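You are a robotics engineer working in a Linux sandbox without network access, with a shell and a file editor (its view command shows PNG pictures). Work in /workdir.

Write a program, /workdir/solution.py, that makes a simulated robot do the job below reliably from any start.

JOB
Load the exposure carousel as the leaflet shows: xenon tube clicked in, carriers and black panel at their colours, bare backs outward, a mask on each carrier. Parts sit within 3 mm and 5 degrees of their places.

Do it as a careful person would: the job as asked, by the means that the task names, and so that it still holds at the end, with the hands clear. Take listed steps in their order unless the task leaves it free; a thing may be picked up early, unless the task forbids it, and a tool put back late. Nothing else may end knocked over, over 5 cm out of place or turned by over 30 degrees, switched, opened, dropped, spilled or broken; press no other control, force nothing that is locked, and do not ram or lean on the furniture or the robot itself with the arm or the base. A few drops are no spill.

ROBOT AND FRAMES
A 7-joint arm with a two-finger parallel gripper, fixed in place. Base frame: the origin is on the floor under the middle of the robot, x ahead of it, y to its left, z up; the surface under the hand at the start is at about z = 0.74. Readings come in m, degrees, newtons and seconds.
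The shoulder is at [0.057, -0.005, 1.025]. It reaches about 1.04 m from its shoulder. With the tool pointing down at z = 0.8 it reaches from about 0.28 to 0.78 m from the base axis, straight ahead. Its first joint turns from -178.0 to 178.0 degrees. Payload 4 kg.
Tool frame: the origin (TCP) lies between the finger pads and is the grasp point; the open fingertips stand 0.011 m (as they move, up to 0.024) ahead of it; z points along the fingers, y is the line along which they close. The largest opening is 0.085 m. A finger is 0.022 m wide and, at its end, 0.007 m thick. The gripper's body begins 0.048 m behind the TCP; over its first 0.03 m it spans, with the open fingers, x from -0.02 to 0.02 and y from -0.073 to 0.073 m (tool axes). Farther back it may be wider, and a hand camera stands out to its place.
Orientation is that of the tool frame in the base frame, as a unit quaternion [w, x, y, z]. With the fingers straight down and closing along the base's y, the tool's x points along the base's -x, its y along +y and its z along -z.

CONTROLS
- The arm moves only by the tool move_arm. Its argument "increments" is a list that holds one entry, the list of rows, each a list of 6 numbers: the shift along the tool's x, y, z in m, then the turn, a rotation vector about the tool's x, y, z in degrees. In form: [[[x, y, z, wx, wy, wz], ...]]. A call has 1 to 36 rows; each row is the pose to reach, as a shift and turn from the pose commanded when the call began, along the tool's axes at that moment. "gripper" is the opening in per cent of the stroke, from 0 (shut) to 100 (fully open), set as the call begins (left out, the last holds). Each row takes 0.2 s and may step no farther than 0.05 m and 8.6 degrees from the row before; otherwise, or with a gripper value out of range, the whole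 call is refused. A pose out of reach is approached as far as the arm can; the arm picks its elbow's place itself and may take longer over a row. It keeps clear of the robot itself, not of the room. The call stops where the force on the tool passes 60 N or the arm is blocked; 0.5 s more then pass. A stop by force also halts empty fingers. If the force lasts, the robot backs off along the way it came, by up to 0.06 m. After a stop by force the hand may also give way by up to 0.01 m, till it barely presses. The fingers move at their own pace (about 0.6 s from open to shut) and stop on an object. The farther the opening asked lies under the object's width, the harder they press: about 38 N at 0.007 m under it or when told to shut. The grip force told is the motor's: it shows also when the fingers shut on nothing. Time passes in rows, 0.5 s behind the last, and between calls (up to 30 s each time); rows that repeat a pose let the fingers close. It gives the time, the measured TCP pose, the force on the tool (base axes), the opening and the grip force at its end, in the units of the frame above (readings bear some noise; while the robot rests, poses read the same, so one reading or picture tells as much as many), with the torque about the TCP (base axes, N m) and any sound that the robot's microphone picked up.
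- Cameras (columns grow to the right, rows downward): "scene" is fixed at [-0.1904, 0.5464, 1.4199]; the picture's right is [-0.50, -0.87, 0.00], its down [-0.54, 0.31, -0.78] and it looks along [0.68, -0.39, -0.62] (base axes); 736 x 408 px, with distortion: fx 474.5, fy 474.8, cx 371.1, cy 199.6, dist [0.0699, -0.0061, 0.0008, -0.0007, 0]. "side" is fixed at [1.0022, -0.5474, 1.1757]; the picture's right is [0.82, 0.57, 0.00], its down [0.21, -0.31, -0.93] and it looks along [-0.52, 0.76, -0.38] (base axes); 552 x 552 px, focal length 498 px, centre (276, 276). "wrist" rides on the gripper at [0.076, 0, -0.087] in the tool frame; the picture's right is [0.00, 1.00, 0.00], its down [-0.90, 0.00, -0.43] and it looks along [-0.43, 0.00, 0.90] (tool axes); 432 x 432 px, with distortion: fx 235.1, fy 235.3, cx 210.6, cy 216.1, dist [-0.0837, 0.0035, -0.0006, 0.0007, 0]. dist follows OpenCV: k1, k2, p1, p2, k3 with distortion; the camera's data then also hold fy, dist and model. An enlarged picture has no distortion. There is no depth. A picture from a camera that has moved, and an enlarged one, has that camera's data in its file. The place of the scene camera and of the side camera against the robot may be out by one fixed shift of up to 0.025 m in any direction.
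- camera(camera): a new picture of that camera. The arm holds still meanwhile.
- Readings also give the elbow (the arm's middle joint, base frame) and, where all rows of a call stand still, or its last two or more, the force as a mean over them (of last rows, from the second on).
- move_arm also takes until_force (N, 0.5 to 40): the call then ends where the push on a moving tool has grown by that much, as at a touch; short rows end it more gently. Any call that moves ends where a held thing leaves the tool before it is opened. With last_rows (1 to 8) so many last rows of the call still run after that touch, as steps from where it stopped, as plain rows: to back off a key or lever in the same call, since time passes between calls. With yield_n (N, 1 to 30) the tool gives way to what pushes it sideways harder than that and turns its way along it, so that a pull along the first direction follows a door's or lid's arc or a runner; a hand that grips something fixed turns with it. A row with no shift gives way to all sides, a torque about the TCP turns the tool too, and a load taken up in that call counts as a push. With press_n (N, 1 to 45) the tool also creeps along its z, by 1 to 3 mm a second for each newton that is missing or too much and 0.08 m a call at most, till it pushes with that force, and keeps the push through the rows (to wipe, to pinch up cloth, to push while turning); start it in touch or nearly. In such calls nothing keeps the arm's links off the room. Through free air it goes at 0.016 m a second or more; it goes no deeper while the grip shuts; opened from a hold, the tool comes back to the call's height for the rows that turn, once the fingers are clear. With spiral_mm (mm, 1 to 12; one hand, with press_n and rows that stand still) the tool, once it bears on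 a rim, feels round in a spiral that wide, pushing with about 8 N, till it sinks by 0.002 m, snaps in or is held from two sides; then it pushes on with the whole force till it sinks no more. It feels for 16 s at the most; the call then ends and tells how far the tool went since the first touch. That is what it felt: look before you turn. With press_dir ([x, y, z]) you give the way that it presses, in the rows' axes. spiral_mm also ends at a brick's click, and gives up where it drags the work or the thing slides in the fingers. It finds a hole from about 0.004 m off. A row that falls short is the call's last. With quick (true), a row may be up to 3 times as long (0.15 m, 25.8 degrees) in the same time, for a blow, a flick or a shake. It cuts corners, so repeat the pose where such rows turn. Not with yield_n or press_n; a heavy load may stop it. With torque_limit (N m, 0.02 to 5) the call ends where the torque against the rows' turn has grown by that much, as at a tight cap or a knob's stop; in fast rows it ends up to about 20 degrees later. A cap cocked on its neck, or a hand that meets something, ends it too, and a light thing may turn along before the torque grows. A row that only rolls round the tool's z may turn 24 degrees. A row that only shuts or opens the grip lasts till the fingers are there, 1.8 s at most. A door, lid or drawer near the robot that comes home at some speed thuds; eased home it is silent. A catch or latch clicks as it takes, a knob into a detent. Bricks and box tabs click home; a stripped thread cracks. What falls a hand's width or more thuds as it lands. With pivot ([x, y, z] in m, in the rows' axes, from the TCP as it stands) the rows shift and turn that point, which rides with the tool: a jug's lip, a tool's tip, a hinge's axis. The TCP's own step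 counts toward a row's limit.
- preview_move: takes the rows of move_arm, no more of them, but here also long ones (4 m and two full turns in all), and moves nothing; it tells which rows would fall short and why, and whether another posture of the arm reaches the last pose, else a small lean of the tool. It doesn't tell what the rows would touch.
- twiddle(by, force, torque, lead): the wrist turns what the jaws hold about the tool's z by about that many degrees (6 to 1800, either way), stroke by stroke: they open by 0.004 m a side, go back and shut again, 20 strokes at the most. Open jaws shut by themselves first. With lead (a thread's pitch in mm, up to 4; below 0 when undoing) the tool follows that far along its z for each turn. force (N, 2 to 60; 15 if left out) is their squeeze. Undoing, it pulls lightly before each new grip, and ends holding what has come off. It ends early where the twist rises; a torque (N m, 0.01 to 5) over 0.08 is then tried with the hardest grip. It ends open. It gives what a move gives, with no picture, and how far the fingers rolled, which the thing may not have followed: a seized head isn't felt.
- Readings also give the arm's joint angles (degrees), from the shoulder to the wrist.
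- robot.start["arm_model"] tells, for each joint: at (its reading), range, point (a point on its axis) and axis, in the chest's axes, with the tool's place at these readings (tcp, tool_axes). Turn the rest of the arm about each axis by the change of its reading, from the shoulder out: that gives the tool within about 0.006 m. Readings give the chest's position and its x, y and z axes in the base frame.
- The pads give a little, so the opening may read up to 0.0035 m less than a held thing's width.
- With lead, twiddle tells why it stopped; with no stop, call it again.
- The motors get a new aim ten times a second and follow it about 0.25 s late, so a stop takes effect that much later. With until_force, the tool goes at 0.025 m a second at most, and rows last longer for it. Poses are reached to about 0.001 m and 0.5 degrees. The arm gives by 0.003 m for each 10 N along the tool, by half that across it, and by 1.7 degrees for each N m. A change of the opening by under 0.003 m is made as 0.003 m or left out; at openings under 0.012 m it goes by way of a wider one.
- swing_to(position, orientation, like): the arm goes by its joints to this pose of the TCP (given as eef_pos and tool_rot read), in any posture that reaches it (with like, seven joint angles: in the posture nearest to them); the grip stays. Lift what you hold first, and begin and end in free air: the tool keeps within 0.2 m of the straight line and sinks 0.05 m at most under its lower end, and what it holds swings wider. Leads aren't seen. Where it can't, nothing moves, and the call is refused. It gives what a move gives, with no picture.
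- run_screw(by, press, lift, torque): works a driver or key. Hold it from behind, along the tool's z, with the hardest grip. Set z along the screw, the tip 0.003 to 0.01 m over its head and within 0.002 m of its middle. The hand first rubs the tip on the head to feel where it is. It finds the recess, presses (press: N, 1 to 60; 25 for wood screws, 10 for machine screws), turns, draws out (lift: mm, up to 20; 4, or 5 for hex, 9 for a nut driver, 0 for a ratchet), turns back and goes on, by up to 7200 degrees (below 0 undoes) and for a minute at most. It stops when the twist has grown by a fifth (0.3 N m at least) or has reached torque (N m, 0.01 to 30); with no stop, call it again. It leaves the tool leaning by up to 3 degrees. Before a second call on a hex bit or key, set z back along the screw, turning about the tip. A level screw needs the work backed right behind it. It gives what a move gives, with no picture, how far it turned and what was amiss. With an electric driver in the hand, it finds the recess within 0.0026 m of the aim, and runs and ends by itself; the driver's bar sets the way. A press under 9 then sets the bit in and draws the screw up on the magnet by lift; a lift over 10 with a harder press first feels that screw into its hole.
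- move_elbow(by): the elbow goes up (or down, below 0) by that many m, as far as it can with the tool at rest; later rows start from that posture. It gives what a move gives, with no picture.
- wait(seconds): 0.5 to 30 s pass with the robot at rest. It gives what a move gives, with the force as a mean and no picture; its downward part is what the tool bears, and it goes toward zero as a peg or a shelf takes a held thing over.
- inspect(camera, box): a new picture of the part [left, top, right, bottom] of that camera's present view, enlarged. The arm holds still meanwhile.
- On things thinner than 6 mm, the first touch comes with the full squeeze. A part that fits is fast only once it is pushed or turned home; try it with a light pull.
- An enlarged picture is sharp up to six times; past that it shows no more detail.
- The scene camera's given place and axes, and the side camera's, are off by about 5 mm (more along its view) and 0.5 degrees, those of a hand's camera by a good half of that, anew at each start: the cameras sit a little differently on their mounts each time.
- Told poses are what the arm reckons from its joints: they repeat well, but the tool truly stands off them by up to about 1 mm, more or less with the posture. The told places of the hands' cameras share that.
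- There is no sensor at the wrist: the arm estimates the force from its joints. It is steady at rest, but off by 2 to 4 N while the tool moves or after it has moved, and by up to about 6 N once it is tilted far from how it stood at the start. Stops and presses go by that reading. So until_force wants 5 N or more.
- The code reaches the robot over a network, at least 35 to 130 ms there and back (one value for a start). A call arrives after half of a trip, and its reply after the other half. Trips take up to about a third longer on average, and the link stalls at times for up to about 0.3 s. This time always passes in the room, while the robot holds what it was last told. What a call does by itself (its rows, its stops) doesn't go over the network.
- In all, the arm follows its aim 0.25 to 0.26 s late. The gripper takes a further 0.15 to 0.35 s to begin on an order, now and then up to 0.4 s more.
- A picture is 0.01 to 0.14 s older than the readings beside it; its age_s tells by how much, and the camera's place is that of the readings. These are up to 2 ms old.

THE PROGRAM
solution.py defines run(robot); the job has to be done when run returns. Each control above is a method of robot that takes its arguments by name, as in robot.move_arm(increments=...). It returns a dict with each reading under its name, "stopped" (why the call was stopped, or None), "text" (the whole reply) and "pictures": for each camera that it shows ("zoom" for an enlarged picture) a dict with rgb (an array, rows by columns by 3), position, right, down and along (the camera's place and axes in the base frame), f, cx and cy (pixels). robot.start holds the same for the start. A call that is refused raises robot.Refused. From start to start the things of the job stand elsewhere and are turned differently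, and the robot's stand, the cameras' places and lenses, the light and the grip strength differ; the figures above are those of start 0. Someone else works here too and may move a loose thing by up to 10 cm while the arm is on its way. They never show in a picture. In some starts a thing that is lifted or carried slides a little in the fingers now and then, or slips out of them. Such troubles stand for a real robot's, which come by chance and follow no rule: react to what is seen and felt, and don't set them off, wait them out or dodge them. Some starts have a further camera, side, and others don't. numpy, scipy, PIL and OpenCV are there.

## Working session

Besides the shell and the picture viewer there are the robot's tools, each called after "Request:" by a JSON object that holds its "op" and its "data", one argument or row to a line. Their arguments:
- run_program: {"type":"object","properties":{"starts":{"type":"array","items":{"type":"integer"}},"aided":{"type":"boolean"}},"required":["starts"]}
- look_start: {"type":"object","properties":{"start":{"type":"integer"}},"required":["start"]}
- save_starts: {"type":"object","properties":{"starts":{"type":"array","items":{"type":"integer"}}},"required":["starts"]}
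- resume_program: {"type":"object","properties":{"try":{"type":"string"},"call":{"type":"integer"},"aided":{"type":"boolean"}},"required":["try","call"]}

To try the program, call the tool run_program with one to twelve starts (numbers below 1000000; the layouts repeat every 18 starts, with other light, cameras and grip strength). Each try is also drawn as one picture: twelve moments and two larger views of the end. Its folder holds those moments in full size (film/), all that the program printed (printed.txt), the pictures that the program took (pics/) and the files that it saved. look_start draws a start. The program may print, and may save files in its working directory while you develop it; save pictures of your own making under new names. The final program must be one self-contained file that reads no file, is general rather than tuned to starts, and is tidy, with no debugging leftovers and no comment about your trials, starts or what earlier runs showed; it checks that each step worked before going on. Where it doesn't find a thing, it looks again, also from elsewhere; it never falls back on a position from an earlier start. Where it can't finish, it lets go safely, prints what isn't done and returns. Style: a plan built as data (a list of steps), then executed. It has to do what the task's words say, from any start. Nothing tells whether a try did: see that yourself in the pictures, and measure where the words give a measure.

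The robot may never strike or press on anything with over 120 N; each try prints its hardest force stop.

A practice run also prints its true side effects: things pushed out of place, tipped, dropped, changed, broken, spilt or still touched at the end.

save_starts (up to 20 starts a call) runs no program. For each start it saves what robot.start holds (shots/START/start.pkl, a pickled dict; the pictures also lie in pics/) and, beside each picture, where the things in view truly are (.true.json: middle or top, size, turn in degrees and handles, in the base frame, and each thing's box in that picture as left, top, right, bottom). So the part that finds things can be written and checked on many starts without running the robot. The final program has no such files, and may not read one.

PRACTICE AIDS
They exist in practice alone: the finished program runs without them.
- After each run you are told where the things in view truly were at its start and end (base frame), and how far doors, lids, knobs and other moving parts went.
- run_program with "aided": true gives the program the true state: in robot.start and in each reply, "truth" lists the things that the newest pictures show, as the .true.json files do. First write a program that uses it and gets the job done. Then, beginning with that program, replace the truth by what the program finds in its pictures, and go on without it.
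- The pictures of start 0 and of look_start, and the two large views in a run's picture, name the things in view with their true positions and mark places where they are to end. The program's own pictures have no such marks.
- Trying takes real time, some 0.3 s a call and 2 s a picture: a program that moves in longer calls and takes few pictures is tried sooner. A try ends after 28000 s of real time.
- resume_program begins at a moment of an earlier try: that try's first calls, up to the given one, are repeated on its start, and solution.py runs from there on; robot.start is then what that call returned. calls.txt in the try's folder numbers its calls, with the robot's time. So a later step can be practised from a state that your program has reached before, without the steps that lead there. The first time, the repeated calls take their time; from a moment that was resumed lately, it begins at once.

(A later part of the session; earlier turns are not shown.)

```bash
cd /workdir && cat src/f_bench.py
```

```text
# ---------------------------------------------------------------- what is where, and how to move it

@dataclass(eq=False)
class Step:
    """One part goes to its seat."""
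    part: str
    slot: str = None            # the colour of its slot; None is the centre
    seat: float = 0.0           # the height of its foot over the plate at the end
    mouth: float = 0.0          # and where it enters its guide
    moves: int = 0
    failures: int = 0

    def __str__(self):
        return f"{self.part} to the {self.slot} slot" if self.slot else f"{self.part} to the centre"


@dataclass(eq=False)
class Place:
    """A pose in which a part may be put down."""
    frame: np.ndarray
    cost: float = 0.0
    mouth: float = 0.0          # how far above it the part enters a guide
    guide: tuple = None         # outline and pose of what to aim by, and how far from there to look for it
    final: bool = False


@dataclass(eq=False)
class Grip:
    part: Part
    flip: np.ndarray            # the end of the part that counts as its top
    hold: np.ndarray            # the tool's pose in the frame of the part
    pads: np.ndarray            # the frame of the pinch
    width: float
    opening: float
    cost: float


@dataclass(eq=False)
class Move:
    grip: Grip
    place: Place
    release: float              # how far above its place the part is let go
    cost: float


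@dataclass(eq=False)
class Drag:
    """Shut fingers, pressed on a lying part, draw it along."""
    part: Part
    tool: np.ndarray
    way: np.ndarray
    cost: float


RELEASE_GAP = 0.007
DETOUR = 22                     # the cost of putting a part down, or of dragging it, on the way
RISK = 200                      # the cost of a move in which the hand may well brush something


def crowding(gap):
    """The cost of a small gap between the hand and other things."""
    return np.inf if gap < -0.003 else np.interp(gap, (0.0008, 0.0025, 0.006), (16, 3.5, 0)) + RISK * (gap < 0.0008)


def price(move):
    return move.cost if move else np.inf


def within(corners, points):
    """Which points lie over the area that the corners span."""
    return Delaunay(np.array(corners)[:, :2]).find_simplex(points[..., :2]) >= 0


def headroom(things, body, places):
    """How high the TCP must be at each place for body (points about it) to clear the things, however it is turned."""
    spread = np.abs(on_plane(body))
    order = np.argsort(spread)
    under = np.minimum.accumulate(body[order[::-1], 2])[::-1]
    heights = np.full(len(places), CARRY_Z - under[0])
    for top in np.arange(things[:, 2].max(), CARRY_Z - BERTH, -0.004):
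        gaps = cKDTree(things[things[:, 2] > top - 0.004, :2]).query(places[:, :2], distance_upper_bound=0.3)[0]
        heights = np.maximum(heights, top + BERTH - np.interp(gaps - BERTH, spread[order], under, right=1.0))
    return heights


def rack_outline(eye):
    pocket = np.vstack([rectangle(SLOT_HALF[0] - inset, SLOT_HALF[1] - inset, SLOT_TOP, 6, 4) for inset in (0, 0.0025)])
    return np.vstack([carry_edges(shift(*place), pocket) for place in RACK_PLACES]
                     + [circle(radius, SOCKET_TOP, 24, RACK_TUBE) for radius in (0.010, SOCKET_RADIUS)])


class Bench:
    """The carousel, the rack and the parts, and the moves that the arm can make among them."""

    def __init__(self, arm):
        self.arm = arm
        self.parts = [Part(name) for name in ("tube", *COLOURS, "cylinder", "cover", *["mask"] * len(HUES))]
        self.carousel = self.rack = None
        self.labels = []
        self.stood = []         # where parts were found standing on the bare bench
        self.bumps = []         # poses on the way to which the hand met something

    def loose(self, name=None):
        return [part for part in self.parts if part.step is None and name in (None, part.name)]

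    def open_steps(self, plan):
        return [step for step in plan if all(part.step is not step for part in self.parts)]

    def due(self, plan):
        """The open steps that may be taken now: the first one, and the others with that kind of part."""
        steps = self.open_steps(plan)
        return [step for step in steps if KINDS[step.part] is KINDS[steps[0].part]]

    def ready(self, step):
        """Whether a step is open, and the carrier that a mask goes on is in place."""
        return bool(self.open_steps([step])) and not (step.part == "mask" and self.loose(step.slot))

    def lost(self, name):
        return [part for part in self.loose(name) if part.frame is None]

    def slot(self, colour):
        return self.carousel @ slot_frame(self.labels.index(colour))

    def pockets(self):
        return [self.rack @ shift(*place) for place in RACK_PLACES]

    def holders(self):
        return [*map(self.slot, COLOURS), *self.pockets()]

    def in_holder(self, part, holders):
        return part.frame is not None and part.frame[2, 2] > 0.98 and any(
            length(part.frame[:3, 3] - holder[:3, 3]) < 0.005 for holder in holders)

    def fallen(self, part):
        return part.frame is not None and not (part.upright() or self.in_holder(part, self.holders()))

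    def unsettled(self, but):
        """Whether some tall part is lost or has fallen, so that it may stand where it is not expected."""
        return any(part is not but and part.kind.height > 0.05 and (part.frame is None or self.fallen(part)) for part in self.parts)

    def shift_rack(self, rack):
        """Take the rack, with what stands in it, to be at that pose."""
        for part in self.parts:
            if self.in_holder(part, self.pockets() + [self.rack @ shift(*RACK_TUBE)]):
                part.frame = rack @ inverse(self.rack) @ part.frame
        self.rack = rack

    def blockers(self, *but):
        return [(part.frame, part.kind.box) for part in self.parts if part.frame is not None and part not in but]

    def on_fixture(self, points, margin=0.0):
        """Which points lie over the carousel or the rack."""
        return ((np.abs(on_plane(points - self.carousel[:3, 3])) < PLATE_RADIUS + margin)
                | (np.abs(carry(inverse(self.rack), points)[..., :2]) < np.array(RACK_HALF) + margin).all(axis=-1))

    def ground(self, front=-RACK_HALF[1]):
        """Points that span the area known to be bench, with the rack counted from that line backward."""
        rack = carry(self.rack, list(product((-RACK_HALF[0], RACK_HALF[0]), (front, RACK_HALF[1]), [0])))
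        return np.vstack([*self.stood, rack, carry(self.carousel, circle(PLATE_RADIUS, 0, 24)[:, :3])])

    def floor(self, points, margin):
        return TABLE_Z + PLATE * self.on_fixture(points, margin)

    def evidence(self, part, views):
        """What the views show of a lost part, with less weight on its label and on known things that are as dark as it is."""
        evidence = Evidence(views, part.name, Terrain(self.floor, self.obstacles(part)))
        if part.name in COLOURS:
            label = shift(y=(LABEL_IN + LABEL_OUT) / 2 - SLOT_RADIUS)
            evidence.discount(carry(self.slot(part.name) @ label, lattice(LABEL_HALF, (LABEL_OUT - LABEL_IN) / 2, 0.01)))
        if part.name in ("black", "mask"):
            for holder in self.holders():
                evidence.discount(carry(holder, box_shell(*SLOT_HALF, SLOT_TOP)))
        for mask in self.parts if part.name == "black" else []:
            if mask.kind is MASK and mask.frame is not None:
                evidence.discount(mask.shell())
        return evidence

    def set_flat(self, kind, frame):
        """The pose flat on the floor that is nearest to the given one."""
        pivot = carry(frame, kind.pivot)
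        axis = max(np.vstack([frame[:3, :3].T, -frame[:3, :3].T]), key=lambda axis: axis[2])
        hinge = unit(np.cross(axis, UP)) * np.radians(angle_between(axis, UP))
        flat = shift(*pivot) @ twist(np.r_[0, 0, 0, hinge]) @ shift(*-pivot) @ frame
        shell = carry(flat, kind.shell)
        return shift(z=(self.floor(shell, -0.004) - shell[:, 2]).max()) @ flat

    def could_be(self, part, frame):
        """Whether a pose is neither that of another such part nor inside of something."""
        middle = carry(frame, part.kind.height / 2 * UP)
        others = [other for other in self.parts if other.name == part.name and other.frame is not None]
        threaded = [other for other in self.parts if part.kind is MASK and other.kind is CARRIER and other.frame is not None
                    and length(carry(inverse(other.frame), middle)[:2]) < 0.004]
        with self.supposing(dict.fromkeys(threaded)):
            things = self.obstacles(part)
        things = things[np.abs(on_plane(things - middle)) < 0.07]
        local = carry(inverse(frame), np.vstack([things - depth * UP for depth in np.arange(0, 0.008, 0.002)]))
        inside = (np.abs(local - part.kind.box[0].mean(axis=0)) < np.diff(part.kind.box[0], axis=0) / 2 - 0.003).all(axis=1)
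        if part.kind.round:
            inside &= np.abs(np.abs(on_plane(local)) / part.kind.half[0] - 0.68) < 0.1
        return inside.sum() < 12 and all(length(other.middle() - middle) > 0.012 for other in others)

    def beat(self, first):
        """Spots from which to search the bench, the nearest to the first one first."""
        spots = lattice(0.66, 0.66, 0.23) + first
        ground = np.vstack([self.ground() + 0.13 * heading(angle) for angle in range(0, 360, 45)])
        spots = spots[within(ground, spots) & (np.abs(on_plane(spots - self.arm.shoulder)) < 0.85)]
        return [first, *sorted(spots, key=lambda spot: length(spot - first))]

    def obstacles(self, but=None):
        disc = lattice(PLATE_RADIUS, PLATE_RADIUS, 0.007)
        holder, socket = box_shell(*SLOT_HALF, SLOT_TOP), round_shell(SOCKET_RADIUS, SOCKET_TOP)
        points = [carry(self.carousel, disc[np.linalg.norm(disc, axis=1) < PLATE_RADIUS]),
                  carry(self.carousel, round_shell(PLATE_RADIUS, 0)), carry(self.rack, lattice(*RACK_HALF, 0.007)),
                  carry(self.carousel, socket), carry(self.rack @ shift(*RACK_TUBE), socket)]
        points += [carry(frame, holder) for frame in self.holders()]
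        return np.vstack(points + [part.shell() for part in self.parts if part is not but and part.frame is not None])

    def seats(self, step):
        kind = KINDS[step.part]
        base = self.slot(step.slot) if step.slot else self.carousel
        guide = (carousel_outline, self.carousel, ways(0.003, 0.003))
        if kind is MASK:
            guide = (top_outline, next(part.frame for part in self.parts if part.name == step.slot), ways(0.003, 0.003, yaw=2))
        yaws = range(0, 360, 15) if kind.round else (0, 180) if kind is MASK else (0,)
        return [Place(base @ standing((0, 0, step.seat), yaw), 0, step.mouth - step.seat, guide, True) for yaw in yaws]

    def free_places(self, part, rest, spin=30):
        """Places on the bare bench for a part that lies as rest has it, the roomiest first."""
        shell = carry(rest, part.kind.shell)
        rest, half = shift(*-shell.mean(axis=0)[:2], -shell[:, 2].min()) @ rest, np.ptp(shell[:, :2], axis=0) / 2
        things = cKDTree(self.obstacles(part)[:, :2])
        spots = lattice(0.45, 0.45, 0.015) + [*self.carousel[:2, 3], TABLE_Z]
        spots = spots[within(self.ground(), spots) & (things.query(spots[:, :2])[0] > half.min() + 0.01)]
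        places = []
        for yaw in range(0, 360, spin):
            room = things.query((spots[:, None] + carry(turn("z", yaw), lattice(*half, 0.012)))[..., :2])[0].min(axis=1)
            roomy = distinct([standing(spot, yaw) @ rest for spot in spots], room, (0, 0, 0), 0.035)
            places += [Place(frame, DETOUR + 150 * max(0.0, 0.04 - room)) for room, frame in roomy[:10] if room > 0.011]
        return sorted(places, key=lambda place: place.cost)

    def stands(self, part):
        """Places where a part can wait upright for a better grip."""
        guide = (rack_outline, self.rack, ways(0.008, 0.008, yaw=2))
        if part.kind is TUBE:
            return [Place(self.rack @ standing((*RACK_TUBE, 0), yaw), DETOUR, SOCKET_TOP, guide) for yaw in range(0, 360, 15)]
        if part.kind is CARRIER:
            return [Place(pocket @ turn("z", yaw), DETOUR, SLOT_TOP, guide)
                    for pocket in self.pockets() for yaw in (0, 180) if self.has_room(part, pocket, 0.004)]
        return self.free_places(part, np.eye(4))

    def niches(self, part, step):
        """Poses in its guides, at any depth, in which a lost part may have come to rest."""
        places = [place for place in self.seats(step) + self.stands(part) if place.guide]
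        places = places[::24 if part.kind.round else 1]
        return [shift(z=height) @ place.frame for place in places for height in np.arange(0, place.mouth - 0.005, 0.012)]

    def beds(self, part):
        """Places where a fallen part can be laid, on any of its sides, so that a slanted hand can stand it up."""
        kind, things, places = part.kind, self.obstacles(part), []
        for pads, width, _ in list(kind.pinches(True))[::3 if kind.round else 1]:
            for place in self.free_places(part, turn("y", -90) @ inverse(pads), 15):
                tool = place.frame @ grip_frame(pads, width, -45)
                place.cost += self.arm.strain(shift(z=0.04) @ tool)
                if np.isfinite(place.cost) and clearance(tool, width + RELEASE_GAP, things) > 0.002:
                    places.append(place)
        return places

    def has_room(self, part, frame, margin):
        """Whether nothing is in the way of a carrier that is to stand in a holder."""
        local = carry(inverse(frame), self.obstacles(part))
        low, high = part.kind.box[0] + [(-margin, -margin, SLOT_TOP + 0.002), (margin, margin, margin)]
        return not ((local > low) & (local < high)).all(axis=1).any()

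    def route(self, part, body, start, end):
        """The TCP's corners for carrying a part low and well over the bench, round tall things where it can, else over."""
        ground = self.ground(front=-0.008)
        stops = np.array(list(product(np.arange(-0.539, 0.9, 0.022), np.arange(-0.66, 0.66, 0.022), [0.0])))
        stops = carry(self.rack, stops)[:, :2]
        stops = stops[np.abs(on_plane(stops - start[:2])) + np.abs(on_plane(stops - end[:2])) < length((end - start)[:2]) + 0.14]
        stops = np.vstack([start[:2], end[:2], stops[within([*ground, start, end], stops)]])
        low, cell = stops.min(axis=0), 0.004
        grid = np.stack(np.meshgrid(*[np.arange(a, b + 2 * cell, cell) for a, b in zip(low, stops.max(axis=0))], indexing="ij"), axis=-1)
        needed = headroom(self.obstacles(part), body, grid.reshape(-1, 2)).reshape(grid.shape[:2])
        outside = ~within(ground, grid)
        lengths, heights, astray = np.abs(on_plane(stops[:, None] - stops)), 0.0, 0.0
        for share in np.linspace(0, 1, 50):
            cells = tuple(np.rint((stops[:, None] + share * (stops - stops[:, None]) - low) / cell).astype(int).T)
            heights, astray = np.maximum(heights, needed[cells].T), astray + outside[cells].T / 50
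        costs = np.where(lengths < 0.3, lengths * (1 + 60 * (heights - needed.min()) + 4 * astray) + 0.03, np.inf)
        toward_end, path = dijkstra(costs, indices=1, return_predecessors=True)[1], [0]
        while path[-1] != 1:
            path.append(toward_end[path[-1]])
        levels = np.r_[start[2], heights[path[:-1], path[1:]], end[2]]
        levels = np.minimum(np.maximum.accumulate(levels), np.maximum.accumulate(levels[::-1])[::-1])
        levels[-2] = max(levels[-2:])
        return np.array([(*stops[stop], level) for i, level in enumerate(levels[1:-1]) for stop in path[i:i + 2]])

    def wariness(self, tool):
        """The cost of going again where the hand has met something."""
        return DETOUR * sum(length(bump[:3, 3] - tool[:3, 3]) < 0.015 and abs(bump[:3, 1] @ tool[:3, 1]) > 0.9 for bump in self.bumps)

    def grips(self, part):
        """The ways to take a part from where it is."""
        kind, things = part.kind, self.obstacles(part)
        things = things[np.abs(on_plane(things - part.middle())) < 0.3]
        for flip, (pads, width, cost), tilt in product(kind.flips, kind.pinches(part.upright()), np.arange(-180, 180, 7.5)):
            start, hold = part.frame @ flip, grip_frame(pads, width, tilt)
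            tool = start @ hold
            if slant(tool) > 62 or clearance(hold, width + 0.008, kind.shell) < 0.003:
                continue
            cost += slant(tool) / 20 + abs(tilt) / 20 + self.wariness(tool) + self.arm.strain(tool)
            cost += self.arm.strain(shift(z=0.04) @ tool) + self.arm.lifting(tool)
            if not np.isfinite(cost):
                continue
            bite = PAD * abs(tool[2, 2]) + 0.011 * abs(tool[2, 0])
            options = []
            for back, gap in product((0.0, bite - 0.005, bite - 0.0026), (0.016, RELEASE_GAP)):
                eased = shift(z=back) @ tool
                room = min(clearance(eased, width + gap, things), lowest(eased, width) - TABLE_Z)
                if abs(tool[2, 1]) > 0.05:
                    room = min(room, clearance(part.approach(eased, width, 0.018), width + gap, things))
                options.append((crowding(room) + 700 * back + (gap < 0.01), back, gap))
                if room > 0.006:
                    break
            extra, back, gap = min(options)
            if np.isfinite(extra):
                yield Grip(part, flip, inverse(start) @ shift(z=back) @ tool, pads, width, width + gap, cost + extra)

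    def best_move(self, grips, places, best=None):
        """The cheapest pair of a grip and a place, unless the given move is cheaper."""
        least = min((place.cost for place in places), default=np.inf)
        things = {part: self.obstacles(part) for part in {grip.part for grip in grips}}
        for grip, place in product(sorted(grips, key=lambda grip: grip.cost), places):
            if grip.cost + least >= price(best):
                break
            tool = place.frame @ grip.hold
            if slant(tool) > 62:
                continue
            cost = grip.cost + place.cost + slant(tool) / 20 + self.arm.strain(shift(z=place.mouth + 0.015) @ tool)
            if cost < price(best):
                cost += self.arm.lifting(tool) + 12 * self.out_of_sight(grip, place)
            slides = place.final and grip.part.kind is MASK
            for release in np.arange(0.024, 0.075, 0.006) if slides else (0.0,):
                if cost + 150 * release >= price(best):
                    break
                last = shift(z=release) @ tool
                room = min(clearance(last, grip.width + RELEASE_GAP, things[grip.part]), lowest(last, grip.width) - TABLE_Z)
                total = cost + 150 * release + crowding(room)
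                if total < price(best):
                    best = Move(grip, place, release, total)
        return best

    def out_of_sight(self, grip, place):
        """Whether other parts would hide the foot of the held part from the camera, over its guide."""
        held = shift(z=place.mouth + 0.025) @ place.frame
        eye, foot = carry(held @ grip.hold, CAMERA_AT), held[None, :3, 3]
        return bool(place.guide) and any(hidden_by(*blocker, eye, foot)[0] for blocker in self.blockers(grip.part))

    def drags(self, part):
        """Ways to draw a part that lies about flat into the open, the most promising first."""
        kind, things, shell = part.kind, self.obstacles(part), part.shell()
        if abs(part.frame[2, 2 if kind is COVER else 1]) < 0.85:
            return
        things = things[np.abs(on_plane(things - part.middle())) < 0.35]
        above = things[things[:, 2] > shell[:, 2].min() + 0.003]
        nearest, tallest = cKDTree(above[:, :2]), cKDTree(np.vstack([things[things[:, 2] > CARRY_Z, :2], [0, 0]]))
        outline = carry(part.frame, kind.shell * (0.8, 1, 0.97) + 0.015 * kind.height * UP)
        borne, ends = within(outline, above), []
        axis = bearing(part.frame[:3, 2])
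        for angle in range(0, 360, 180 if kind in (TUBE, CYLINDER) else 10):
            for reach in np.arange(0.01, 0.115, 0.01):
                way = reach * heading(axis + angle)
                under = within(outline + way, above)
                if (under & ~borne).any() or not within(self.ground(), part.middle() + way):
                    break
                spots = (shell + way)[:, :2]
                room = np.minimum(nearest.query(spots)[0], 0.025).mean() + np.minimum(tallest.query(spots)[0], 0.1).mean() / 2
                ends += [(room - reach / 20, shift(*way))] * int(reach > 0.015)
        touches = []
        for spot, yaw, tilt in product(np.linspace(0.012, kind.height - 0.012, 1 + int(kind.height / 0.025)),
                                       range(0, 360, 30), (0, 20, -20, 40, -40)):
            tool = shift(*carry(part.frame, spot * UP) + min(kind.half[1], kind.height / 2) * UP) @ pointing_down(yaw, tilt)
            tool = shift(z=0.011 * abs(tool[2, 0])) @ tool @ shift(z=-fingertip(0))
            cost = abs(tilt) / 10 + self.wariness(tool) + self.arm.strain(tool) + self.arm.lifting(tool)
            if np.isfinite(cost) and clearance(tool, 0, things) > 0.003:
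                touches.append((cost, tool))
        for _, end in distinct([end for _, end in ends], np.array([room for room, _ in ends]), (0, 0, 0), 0.025):
            def skew(tool):
                lead = on_plane(carry(tool, fingertip(0) * UP) - part.middle()) / on_plane(unit(end[:3, 3]))
                return 200 * abs(lead.imag) + 100 * max(0.0, 0.01 - lead.real)

            for cost, tool in sorted(((cost + skew(tool), tool) for cost, tool in touches), key=lambda touch: touch[0]):
                if all(clearance(row, 0, things) > 0.003 and np.isfinite(self.arm.strain(row)) for row in between(tool, end @ tool, 0.012)):
                    yield Drag(part, tool, end[:3, 3], DETOUR + cost)
                    break

    @contextmanager
    def supposing(self, frames):
        """Let some parts be elsewhere for a while."""
        before = {part: part.frame for part in frames}
        for part in frames:
            part.frame = frames[part]
        yield
        for part in frames:
            part.frame = before[part]

    def cheapest(self, parts, step, halts):
        """The first move of the cheapest way to carry one of the parts to the step's seat, with the cost of the whole way, or None.

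        halts make the places where a part may be put down on the way, those nearest to the end first.
        """
        grips = {part: list(self.grips(part)) for part in parts}
        seats = [seat for seat in self.seats(step) if step.part not in COLOURS or self.has_room(parts[0], seat.frame, 0.001)]
        move = self.best_move(sum(grips.values(), []), seats)
        for level, part in product(range(len(halts)), parts):
            places = halts[level](part) if seats and grips[part] and price(move) > DETOUR * (level + 1) else []
            for _ in range(8):
                first = self.best_move(grips[part], places, move)
                if first is move:
                    break
                places.remove(first.place)
                with self.supposing({part: first.place.frame}):
                    rest = price(self.cheapest([part], step, halts[:level]))
                if first.cost + rest < price(move):
                    move = replace(first, cost=first.cost + rest)
                    if rest < DETOUR * (level + 1):
                        break
        return move

    def easiest(self, parts, step):
        """The first move of the cheapest way to the step's seat, which may begin with a drag, or None."""
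        halts = (self.stands, self.beds)
        move = self.cheapest(parts, step, halts)
        for part in parts if price(move) > 2 * DETOUR else []:
            for drag in islice(self.drags(part), 6):
                if drag.cost + DETOUR < price(move):
                    with self.supposing({part: self.set_flat(part.kind, shift(*drag.way) @ part.frame)}):
                        cost = drag.cost + price(self.cheapest([part], step, halts))
                    move = replace(drag, cost=cost) if cost < price(move) else move
        return move

    def clearing(self, part, step):
        """A move that takes a loaded carrier back to the rack, if without a few of them a fallen part can be got at."""
        masked = [other.step.slot for other in self.parts if other.kind is MASK and other.step] + [step.slot]
        near = [other for other in self.parts if other.kind is CARRIER and other.step and other.name not in masked
                and length(other.middle() - part.middle()) < 0.16]
        near.sort(key=lambda other: length(other.middle() - part.middle()))
        for group in [*combinations(near[:4], 1), *combinations(near[:4], 2), *combinations(near[:4], 3)]:
            with self.supposing(dict.fromkeys(group)):
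                helps = price(self.easiest([part], step)) < RISK
            move = self.best_move(list(self.grips(group[0])), self.stands(group[0])) if helps else None
            if price(move) < RISK:
                return move
        return None

    def next_move(self, step):
        """The next move for a step. A part that has fallen onto a fixture goes before its fellows; a risky move comes last."""
        parts = [part for part in self.loose(step.part) if part.frame is not None]
        if not parts:
            raise Trouble(f"the {step.part} is not in sight")
        for group in [[part] for part in parts if self.on_fixture(part.middle(), 0.04) and len(parts) > 1] + [parts]:
            move = self.easiest(group, step)
            if price(move) >= RISK:
                move = self.clearing(group[0], step) or move
            if price(move) < RISK:
                return move
        if not (move and step.failures):
            raise Trouble(f"no grip gets at the {step.part}")
        return move
```

```bash
cd /workdir && sed -n 1,420p src/g_job.py
```

```text
# ---------------------------------------------------------------- the hand camera

class Camera:
    """Takes enlarged pictures of chosen points."""

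    def __init__(self, robot, arm):
        self.robot, self.arm = robot, arm
        self.lens = robot.start["pictures"]["wrist"]
        self.size = self.lens["rgb"].shape[0]
        self.mount = np.eye(4)

    def pixels(self, tool, points):
        """Where points show in the whole picture, and how far off they are."""
        local = (carry(inverse(tool), points) - CAMERA_AT) @ CAMERA_AXES.T
        flat = np.clip(local[:, :2] / np.maximum(local[:, 2:], 1e-3), -1.3, 1.3)
        bent = flat * (1 + self.lens["dist"][0] * np.sum(flat ** 2, axis=1, keepdims=True))
        return bent * self.lens["f"] + [self.lens["cx"], self.lens["cy"]], local[:, 2]

    def zoom(self, box):
        picture = self.robot.inspect(camera="wrist", box=[int(edge) for edge in box])["pictures"]["zoom"]
        return View(picture, self.mount, (self.arm.tool, hand_boxes(self.arm.opening)[:-2]))

    def look(self, points, margin):
        pixels, depths = self.pixels(self.arm.tool, points)
        half = np.ptp(pixels, axis=0).max() / 2 + margin / max(depths.min(), 0.05) * self.lens["f"]
        half = np.clip(half, self.size / 12, self.size / 2)
        middle = np.clip((pixels.min(axis=0) + pixels.max(axis=0)) / 2, half, self.size - half)
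        return self.zoom(np.r_[middle - half, middle + half])

    def pose_at(self, eye, yaw, tilt):
        """The tool's pose that brings the camera to eye, or as near to it as the arm safely can."""
        turned = pointing_down(yaw, tilt)
        return self.arm.raised(shift(*eye - turned[:3, :3] @ CAMERA_AT) @ turned, TRAVEL_Z)

    def look_from(self, eye, points, margin):
        """Bring the camera to eye, turned in the handiest way that shows the points, and look."""
        def cost(tool):
            pixels = self.pixels(tool, points)[0] / self.size
            blind = np.mean(((pixels < 0.04) | (pixels > (0.96, 0.62))).any(axis=1))
            return (20 * blind + 60 * length(carry(tool, CAMERA_AT) - eye) + min(self.arm.strain(tool), 50)
                    + angle_between(tool[:3, 0], self.arm.tool[:3, 0]) / 90 + slant(tool) / 30)

        tools = [min((self.pose_at(eye, yaw, tilt) for tilt in (0, 12, 24)), key=cost) for yaw in range(0, 360, 20)]
        for tool in sorted(tools, key=cost)[:6:2]:
            with suppress(Trouble):
                self.arm.travel(tool)
                break
        return self.look(points, margin)

    def look_round(self, points, margin, first, offset, height):
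        """Four pictures of the points, from four sides."""
        spot = points.mean(axis=0)
        azimuth = bearing(spot - self.arm.shoulder) + first
        return [self.look_from([*(spot + offset * heading(azimuth + side))[:2], TABLE_Z + height], points, margin)
                for side in (0, 90, 180, 270)]

    def overlook(self, azimuth, radius, height=0.5):
        """A wide picture from high above, that far out from the shoulder."""
        eye = [*(self.arm.shoulder + radius * heading(azimuth))[:2], TABLE_Z + height]
        self.arm.travel(self.pose_at(eye, azimuth, 25), TABLE_Z + 0.3)
        return self.zoom(np.array([0.17, 0.0, 0.83, 0.66]) * self.size)


# ---------------------------------------------------------------- the job

CALIBRATION = [  # the camera's yaw, height, setback and sidestep, and the tool's tilt
    (-120, 0.27, 0.02, 0.0, 0), (-120, 0.38, 0.10, 0.05, 0), (-40, 0.27, -0.03, 0.0, 25), (-40, 0.26, 0.09, -0.04, 0),
    (40, 0.38, 0.03, 0.0, 10), (40, 0.26, 0.08, 0.04, 0), (120, 0.27, 0.02, 0.0, 0), (120, 0.30, 0.10, -0.05, 0)]
SURVEYS = [  # azimuth from the carousel and distance from the shoulder
    [(42, 0.38), (30, 0.50), (18, 0.36), (5, 0.50), (-8, 0.36), (-20, 0.52), (-31, 0.36), (-43, 0.48)],
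    [(-55, 0.40), (-36, 0.56), (-20, 0.30), (-10, 0.58), (8, 0.30), (22, 0.58), (34, 0.30), (52, 0.48)]]
NUDGES = [[(0, 0)], [(0, 0), (0, 1.2), (0, -1.2)], [(1.5, 0), (-1.5, 0), (0, 2.2), (0, -2.2), (2.8, 0), (-2.8, 0)]]
SEARCH_RADIUS = 0.18
TRIES, GOES = 7, 3      # moves in one go at a step, and goes at it


class Job:
    def __init__(self, robot):
        self.robot, self.arm = robot, Arm(robot)
        self.camera, self.bench = Camera(robot, self.arm), Bench(self.arm)
        self.held = None        # the pose of the held part in the tool's frame
        self.dismissed = []     # names and places of things that a close look did not bear out

    # -------- getting to know the bench

    def find_carousel(self):
        scene = self.robot.start["pictures"]["scene"]
        aim = scene["position"] + scene["along"] * (TABLE_Z - scene["position"][2]) / scene["along"][2]
        for offset, radius in product((0, -22, 22, -44, 44, -66, 66), (0.42, 0.55)):
            view = self.camera.overlook(bearing(aim - self.arm.shoulder) + offset, radius)
            carousel = spot_carousel([view], TABLE_Z + PLATE)
            if carousel is not None and self.measure_carousel(carousel):
                return
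        raise Trouble("the carousel is not in sight")

    def measure_carousel(self, carousel):
        """Look at it from all round; that also shows how the camera sits on the hand."""
        centre, views = carousel[:3, 3], []
        for yaw, height, setback, sidestep, tilt in CALIBRATION:
            yaw += bearing(centre - self.arm.shoulder)
            eye = centre + height * UP + setback * heading(yaw) + sidestep * heading(yaw + 90)
            self.arm.travel(self.camera.pose_at(eye, yaw, tilt))
            self.robot.wait(seconds=0.5)
            views.append(self.camera.look(carry(carousel, round_shell(PLATE_RADIUS, 0)), 0.01))
        carousel, mount, agreed = calibrate(views, carousel)
        labels, mismatch = name_colours([colour_at(views, carry(carousel, label_points(i))) for i in range(7)])
        if agreed < 0.7 or mismatch > 0.6:
            return False
        self.bench.carousel, self.bench.labels, self.camera.mount = carousel, labels, mount
        return True

    def find_rack(self, views):
        """Find the rack and what stands where in it, with a closer look if the views miss a carrier."""
        bench = self.bench
        bench.rack, count = spot_rack(views, bench.carousel[:3, 3])
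        if 0 < count < len(HUES):
            views += self.camera.look_round(carry(bench.rack, box_shell(*RACK_HALF, CARRIER.height)), 0.03, 45, 0.06, 0.44)
            bench.rack, count = spot_rack(views, bench.carousel[:3, 3])
        if bench.rack is None:
            return False
        pockets = np.array(bench.pockets())
        scores = [Evidence(views, name).match(HEAD_STENCIL, pockets) for name in COLOURS]
        for name, pocket in zip(COLOURS, pockets[linear_sum_assignment(scores, maximize=True)[1]]):
            bench.loose(name)[0].frame = pocket
        bench.loose("tube")[0].frame = bench.rack @ shift(*RACK_TUBE)
        return True

    def take_stock(self):
        """Look the bench over, if need be from other places too, for the rack and the parts that stand about."""
        bench, views = self.bench, []
        azimuth = bearing(bench.carousel[:3, 3] - self.arm.shoulder)
        for survey in SURVEYS:
            views += [self.camera.overlook(azimuth + offset, radius) for offset, radius in survey]
            if bench.rack is not None or self.find_rack(views):
                for name in ("cylinder", "cover", "mask"):
                    self.find_standing(name, views)
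            if all(part.frame is not None for part in bench.parts):
                return
        if bench.rack is None:
            raise Trouble("the rack is not in sight")

    def find_standing(self, name, views):
        bench, kind = self.bench, KINDS[name]
        for score, frame in seek_standing(Evidence(views, name), kind, bench.carousel[:3, 3], 0.55, TABLE_Z):
            middle = carry(frame, kind.height / 2 * UP)
            taken = any(length(middle - part.middle()) < 0.025 for part in bench.parts if part.frame is not None)
            if bench.lost(name) and score > (0.35 if kind is CYLINDER else 0.5) and not (taken or bench.on_fixture(middle, 0.005)):
                bench.lost(name)[0].frame = frame
                bench.stood.append(middle)

    def candidates(self, part, views, seeds):
        """Scores and poses for a lost part, best first.

        It speaks for a pose that it lies flat or stands in a holder, and against it that it is far off or has led nowhere.
        """
        bench, kind, evidence = self.bench, part.kind, self.bench.evidence(part, views)
        found = [(score, kind.rolled_level(frame)) for score, frame in refine(evidence, kind, seeds)]
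        flat = np.array([bench.set_flat(kind, frame) for _, frame in found])
        flat, scores = climb(lambda frames: evidence.fits(kind, frames, 0.001), flat, kind.pivot, SLIDE / 4)
        ranked = []
        for score, frame in [*found, *zip(scores + 0.03, flat)]:
            middle = carry(frame, kind.height / 2 * UP)
            letdowns = sum(name == part.name and length(place - middle) < 0.02 for name, place in self.dismissed)
            far = 0.0 if part.last is None or kind.round else ramp(length(middle - part.last), 0.15, 0.45)
            held = kind is CARRIER and bench.in_holder(replace(part, frame=frame), bench.holders())
            if bench.could_be(part, frame):
                ranked.append((score + 0.05 * held - 0.04 * letdowns - 0.06 * far, frame))
        return sorted(ranked, key=lambda candidate: -candidate[0])

    def take_note(self, views):
        """Follow the rack, which may have slid, and the carriers in holders, which may have been tipped."""
        bench = self.bench
        if sum(view.shows(carry(bench.rack, lattice(*RACK_HALF, 0.03))).mean() for view in views) > 1:
            rack, support = fit_edges(views, rack_outline, bench.rack, ways(0.014, 0.014, yaw=5))
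            if support > 0.2 and max(length(carry(rack, (x, 0, 0)) - carry(bench.rack, (x, 0, 0))) for x in (-0.1, 0.1)) > 0.0035:
                bench.shift_rack(rack)
        for part in bench.parts:
            if part.kind is CARRIER and bench.in_holder(part, bench.holders()):
                part.frame = tipped(views, part)
                part.step = part.step if part.upright() else None

    def look_over(self, spot):
        views = self.camera.look_round(circle(SEARCH_RADIUS, TABLE_Z + 0.02, 12, spot)[:, :3], 0.0, 45, 0.10, 0.34)
        self.take_note(views)
        return views

    def search(self, part, step):
        """Look for a lost part: first round where it was last, then farther and farther off."""
        bench, kind, best = self.bench, part.kind, (part.kind.sure - 0.07, None)
        for spot in bench.beat(part.last if part.last is not None else bench.carousel[:3, 3] - PLATE * UP):
            views = self.look_over(spot)
            seeds = seek_fallen(bench.evidence(part, views), kind, spot, SEARCH_RADIUS)
            found = self.candidates(part, views, seeds + bench.niches(part, step))
            leads = distinct([frame for _, frame in found], np.array([score for score, _ in found]), kind.height / 2 * UP, 0.05)
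            for _, lead in [lead for lead in leads[:3] if lead[0] > kind.sure - 0.16]:
                close = self.camera.look_round(carry(lead, kind.shell), 0.025, 0, 0.13, 0.28)
                seeds = [frame for _, frame in found if length(frame[:3, 3] - lead[:3, 3]) < 0.07] * 3
                seeds += seek_fallen(bench.evidence(part, close), kind, carry(lead, kind.pivot), 0.05)
                best = max([best] + self.candidates(part, close + views[::2], seeds)[:1], key=lambda candidate: candidate[0])
                if best[0] > kind.sure:
                    break
            if best[0] > kind.sure:
                break
        part.frame = best[1]

    # -------- taking a part

    def examine(self, grip):
        """Measure the part from close by, with the hand already turned for the grip."""
        arm, part, kind = self.arm, grip.part, grip.part.kind
        level, views = inverse(part.frame) @ shift(*part.middle()), []
        if part.upright():
            outline, search = kind.outline, ways(0.009, 0.009, yaw=23 if kind is COVER else 0 if kind.round else 10)
        else:
            outline, search = kind.contour, ways(0.005, 0.005, yaw=4, about=level)
        roomy = clearance(part.approach(part.frame @ grip.hold, grip.width, 0.018), STROKE, self.bench.obstacles(part)) > 0.005
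        arm.open(STROKE if roomy else grip.opening)
        for over in (True, False):
            tool, shell = part.approach(part.frame @ grip.hold, grip.width, 0.018), part.shell()
            if over:
                tool = shift(*0.7 * (part.middle() - carry(tool, CAMERA_AT))[:2]) @ tool
            arm.travel(arm.raised(tool, TRAVEL_Z + overhang(tool, arm.opening) if over else 0))
            views.append(self.camera.look(shell[shell[:, 2] > shell[:, 2].max() - 0.04], 0.015 if over else 0.008))
            frame, support = fit_edges(views, outline, part.frame, search, ways(z=0.0005, about=level))
            if support > 0.3:
                part.frame = frame
        if min(support, fit_edges(views[1:], outline, part.frame, ways(0.002, 0.002, about=level))[1]) <= 0.3:
            raise Astray("it is not where it was seen")

    def pick(self, grip):
        arm, part, tool = self.arm, grip.part, grip.part.frame @ grip.hold
        above = part.approach(tool, grip.width, 0.004)
        arm.open(grip.opening)
        arm.descend([above])
        arm.settle(above)
        if not arm.line(tool, 0.005, until_force=8) and arm.tool[2, 3] > tool[2, 3] + 0.003:
            arm.line(above)
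            raise Trouble("something is in the way of the fingers")
        arm.settle(tool)
        if not arm.close_on(grip.width):
            arm.open(grip.opening)
            arm.line(above)
            raise Astray("the fingers did not close on it")
        self.held, part.last, arm.sounds = inverse(grip.hold), None, ""

    def drag(self, drag):
        arm = self.arm
        arm.open(0)
        arm.travel(shift(z=0.012) @ drag.tool)
        arm.line(shift(z=-0.005) @ drag.tool, 0.003, until_force=6)
        if arm.tool[2, 3] > drag.tool[2, 3] + 0.005:
            raise Trouble("something is in the way of the fingers")
        arm.line(shift(*drag.way) @ arm.aim, 0.006, press_n=10, press_dir=(-arm.aim[2, :3]).tolist())
        drag.part.lose(drag.part.middle() + drag.way)
        arm.rise(TRAVEL_Z)

    # -------- setting it down

    def bring(self, part, tool):
        """Carry the held part to a pose of the tool, no higher than the things on the way call for."""
        arm, tool = self.arm, self.arm.raised(tool, 0)
        turned = arm.turning(tool)[0]
        body = np.vstack([hand_points(arm.opening), carry(self.held, part.kind.shell)])
        body = np.vstack([body @ turned(share).T for share in np.linspace(0, 1, 7)])
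        corners = self.bench.route(part, body, arm.aim[:3, 3], tool[:3, 3])
        arm.rise(corners[0, 2])
        corners[0] = arm.aim[:3, 3]
        if not self.bench.unsettled(part) and arm.thread(corners, tool):
            arm.descend([tool])
        else:
            arm.travel(tool, self.bench.obstacles(part)[:, 2].max() + 2 * BERTH - body[:, 2].min())

    def measure_hold(self, grip, views):
        """Find how the part sits in the fingers, taking it to have slid no more than the views call for."""
        kind, fits = grip.part.kind, []
        pads, quarter = grip.pads, (kind.height - kind.holds[0] + PAD) / 4
        for doubt, drop, x, z, pitch in ((0.0, 0, 0.0015, 0, 0), (0.06, 0, 0.0015, 0.01, 0), (0.08, 3 * quarter, 0.0015, quarter, 0),
                                         (0.12, 0, 0.006, 0.01, 5), (0.14, 3 * quarter, 0.006, quarter, 5),
                                         (0.16, 0, 0.005, 0.005, 12)):
            frame, support = fit_edges(views, kind.outline, self.arm.tool @ self.held @ shift(z=-drop),
                                       ways(x=x, z=z, pitch=pitch, about=pads),
                                       ways(y=0.001, z=0.0005 * (not z), roll=0.5, pitch=0.5 * (not pitch), yaw=1, about=pads))
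            fits.append((support - doubt, frame))
        support, frame = max(fits, key=lambda fit: fit[0])
        if support > 0.35:
            self.held = inverse(self.arm.tool) @ frame
            grip.hold = inverse(self.held)

    def take_aim(self, move):
        """Look at the held part and at its guide. Returns the pose to go for."""
        arm, place, part, kind = self.arm, move.place, move.grip.part, move.grip.part.kind
        shell = carry(arm.tool @ self.held, kind.shell)
        mouth = carry(shift(z=place.mouth) @ place.frame, kind.shell[kind.shell[:, 2] < 0.001])
        views = [self.camera.look(shell, 0.008),
                 self.camera.look(np.vstack([shell[shell[:, 2] < shell[:, 2].min() + 0.005], mouth]), 0.012)]
        for view in views:
            view.blockers += self.bench.blockers(part, *[other for other in self.bench.parts if place.guide and other.frame is place.guide[1]])
        self.measure_hold(move.grip, views)
        if place.guide is None:
            return place.frame
        outline, base, search = place.guide
        for view in views:
            view.blockers.append((arm.tool @ self.held, kind.box))
        seen, support = fit_edges(views[1:] if place.final else views, outline, base, search)
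        return seen @ inverse(base) @ place.frame if support > 0.35 else place.frame

    def lower(self, goal, height, step, force=7):
        """Lower the held part to that height over goal, or until it touches. Returns the height it got to."""
        arm = self.arm
        arm.line(shift(z=height + goal[2, 3] - (arm.aim @ self.held)[2, 3]) @ arm.aim, step, until_force=force)
        return (arm.tool @ self.held)[2, 3] - goal[2, 3]

    def enter(self, goal, move):
        """Try to get the part into its guide and down. If it does not go, draw it out again."""
        arm, mouth = self.arm, move.place.mouth
        entry = shift(z=mouth + 0.004) @ goal @ inverse(self.held)
        if arm.spare(entry) < -0.012:
            raise Trouble("held like that, it can not be brought to its place")
        if not (arm.line(shift(z=0.005) @ entry, 0.005, until_force=8) and arm.line(entry, 0.005, until_force=8)):
            arm.line(shift(z=0.005) @ arm.aim)
            return False
        arm.settle(entry, self.held[:3, 3])
        height = self.lower(goal, max(mouth - 0.016, -0.003), 0.002)
        for force in (7, 14):
            if move.release + 0.004 < height < mouth - 0.006:
                height = self.lower(goal, move.release or -0.003, 0.003, force)
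        if height < move.release + 0.004:
            return True
        arm.line(entry, 0.01)
        return False

    def set_in(self, move):
        """Carry the held part to its place and lower it, into its guide if there is one. Returns its pose."""
        arm, place, part = self.arm, move.place, move.grip.part
        watch = shift(z=place.mouth + 0.025) @ place.frame @ inverse(self.held)
        if part.kind is MASK and place.final:
            watch = shift(*-0.05 * heading(bearing(watch[:3, 0]))) @ watch
        self.bring(part, watch)
        for nudges in NUDGES:
            goal = self.take_aim(move)
            if not place.guide:
                arm.line(shift(z=0.025) @ goal @ inverse(self.held))
                self.lower(goal, -0.003, 0.003)
                return goal
            if any(self.enter(goal @ shift(x / 1000, y / 1000), move) for x, y in nudges):
                return goal
            arm.line(arm.raised(watch, 0))
        raise Trouble("it does not go into its guide")

    def put(self, move):
        """Bring the held part to its place and let go. A carrier that only leans there is set straight."""
        arm, part, goal = self.arm, move.grip.part, move.place.frame
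        offset = inverse(goal) @ arm.tool @ self.held
        if part.kind is CARRIER and length(offset[:3, 3]) < 0.005 and offset[1, 1] > 0.98:
            arm.line(shift(z=0.002) @ goal @ inverse(self.held), 0.003, until_force=15)
            self.lower(goal, -0.002, 0.002)
        else:
            goal = self.set_in(move)
        if part.kind is TUBE and move.place.final:
            self.click_in(goal)
        arm.open(move.grip.width + RELEASE_GAP)
        part.frame, self.held = goal, None
        arm.rise(TRAVEL_Z)

    def click_in(self, goal):
        """Push the tube home: first by the grip, then with shut fingers on its cap."""
        arm = self.arm

        def clicked():
            return "snap" in arm.sounds or "click" in arm.sounds

        for force in (14, 22):
            if not clicked():
                self.lower(goal, -0.012, 0.001, force)
        if clicked():
            return
        cap = goal[:3, 3] + TUBE.height * UP
        press = shift(*cap + (fingertip(0) + 0.005) * UP) @ pointing_down(bearing(arm.tool[:3, 0]))
        arm.open(2 * TUBE.half[0] + RELEASE_GAP)
        arm.rise(press[2, 3] + 0.01)
        arm.line(press)
        arm.open(0)
        arm.settle(press)
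        arm.line(shift(z=-0.025) @ arm.aim, 0.001, until_force=32)
        for force in (38, 45):
            if not clicked():
                arm.run_rows([arm.aim] * 6, press_n=force)
        arm.rise(press[2, 3] + 0.01)
        if not clicked():
            raise Trouble("the tube did not click")

    def look_at_seat(self, part, seat):
        """The pose of a part that should be in that seat; None if from two sides it is not seen there."""
        def outline(eye):
            edges = kind.outline(eye)
            return edges[edges[:, 2] > 0.019]      # lower ones would be mistaken for those of the guide

        kind = part.kind
        outward = bearing(self.arm.tool[:3, 0] if kind.round else seat[:3, 3] - self.bench.carousel[:3, 3])
        search = ways(0.003, 0.001, roll=LEAN + 1) if kind is CARRIER else ways(0.003, 0.003, yaw=5 * (kind is COVER))
        starts = [seat @ turn("z", yaw) for yaw in (range(0, 45, 9) if kind is COVER else [0])]
        seen = []
        for sidestep in (0, 50):
            eye = seat[:3, 3] + 0.07 * heading(outward + sidestep)
            view = self.camera.look_from([*eye[:2], TABLE_Z + 0.28], carry(seat, kind.shell), 0.008)
            view.blockers += self.bench.blockers(part)
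            frame, support = max((fit_edges([view], outline, start, search, ways(z=0.0005)) for start in starts), key=lambda fit: fit[1])
            if support > (0.47 if kind in (MASK, COVER) else 0.33) and length(frame[:3, 3] - seat[:3, 3]) < 0.0035:
                seen.append(way_round(view, part, frame) if kind is CARRIER else frame)
                if seen[-1] is not None and seen[-1][:3, 1] @ frame[:3, 1] > 0:
                    return frame
        return next((frame for frame in seen if frame is not None), None)

    def confirm(self, part, seat, step):
        """Whether the part is in the step's seat. The step is then done, unless the part leans or faces the wrong way."""
        frame = self.look_at_seat(part, seat)
        if frame is not None:
            right = angle_between(frame[:3, 2], UP) < 1.7 and frame[:3, 1] @ seat[:3, 1] > 0
            part.frame, part.step = (seat, step) if right else (frame, None)
```

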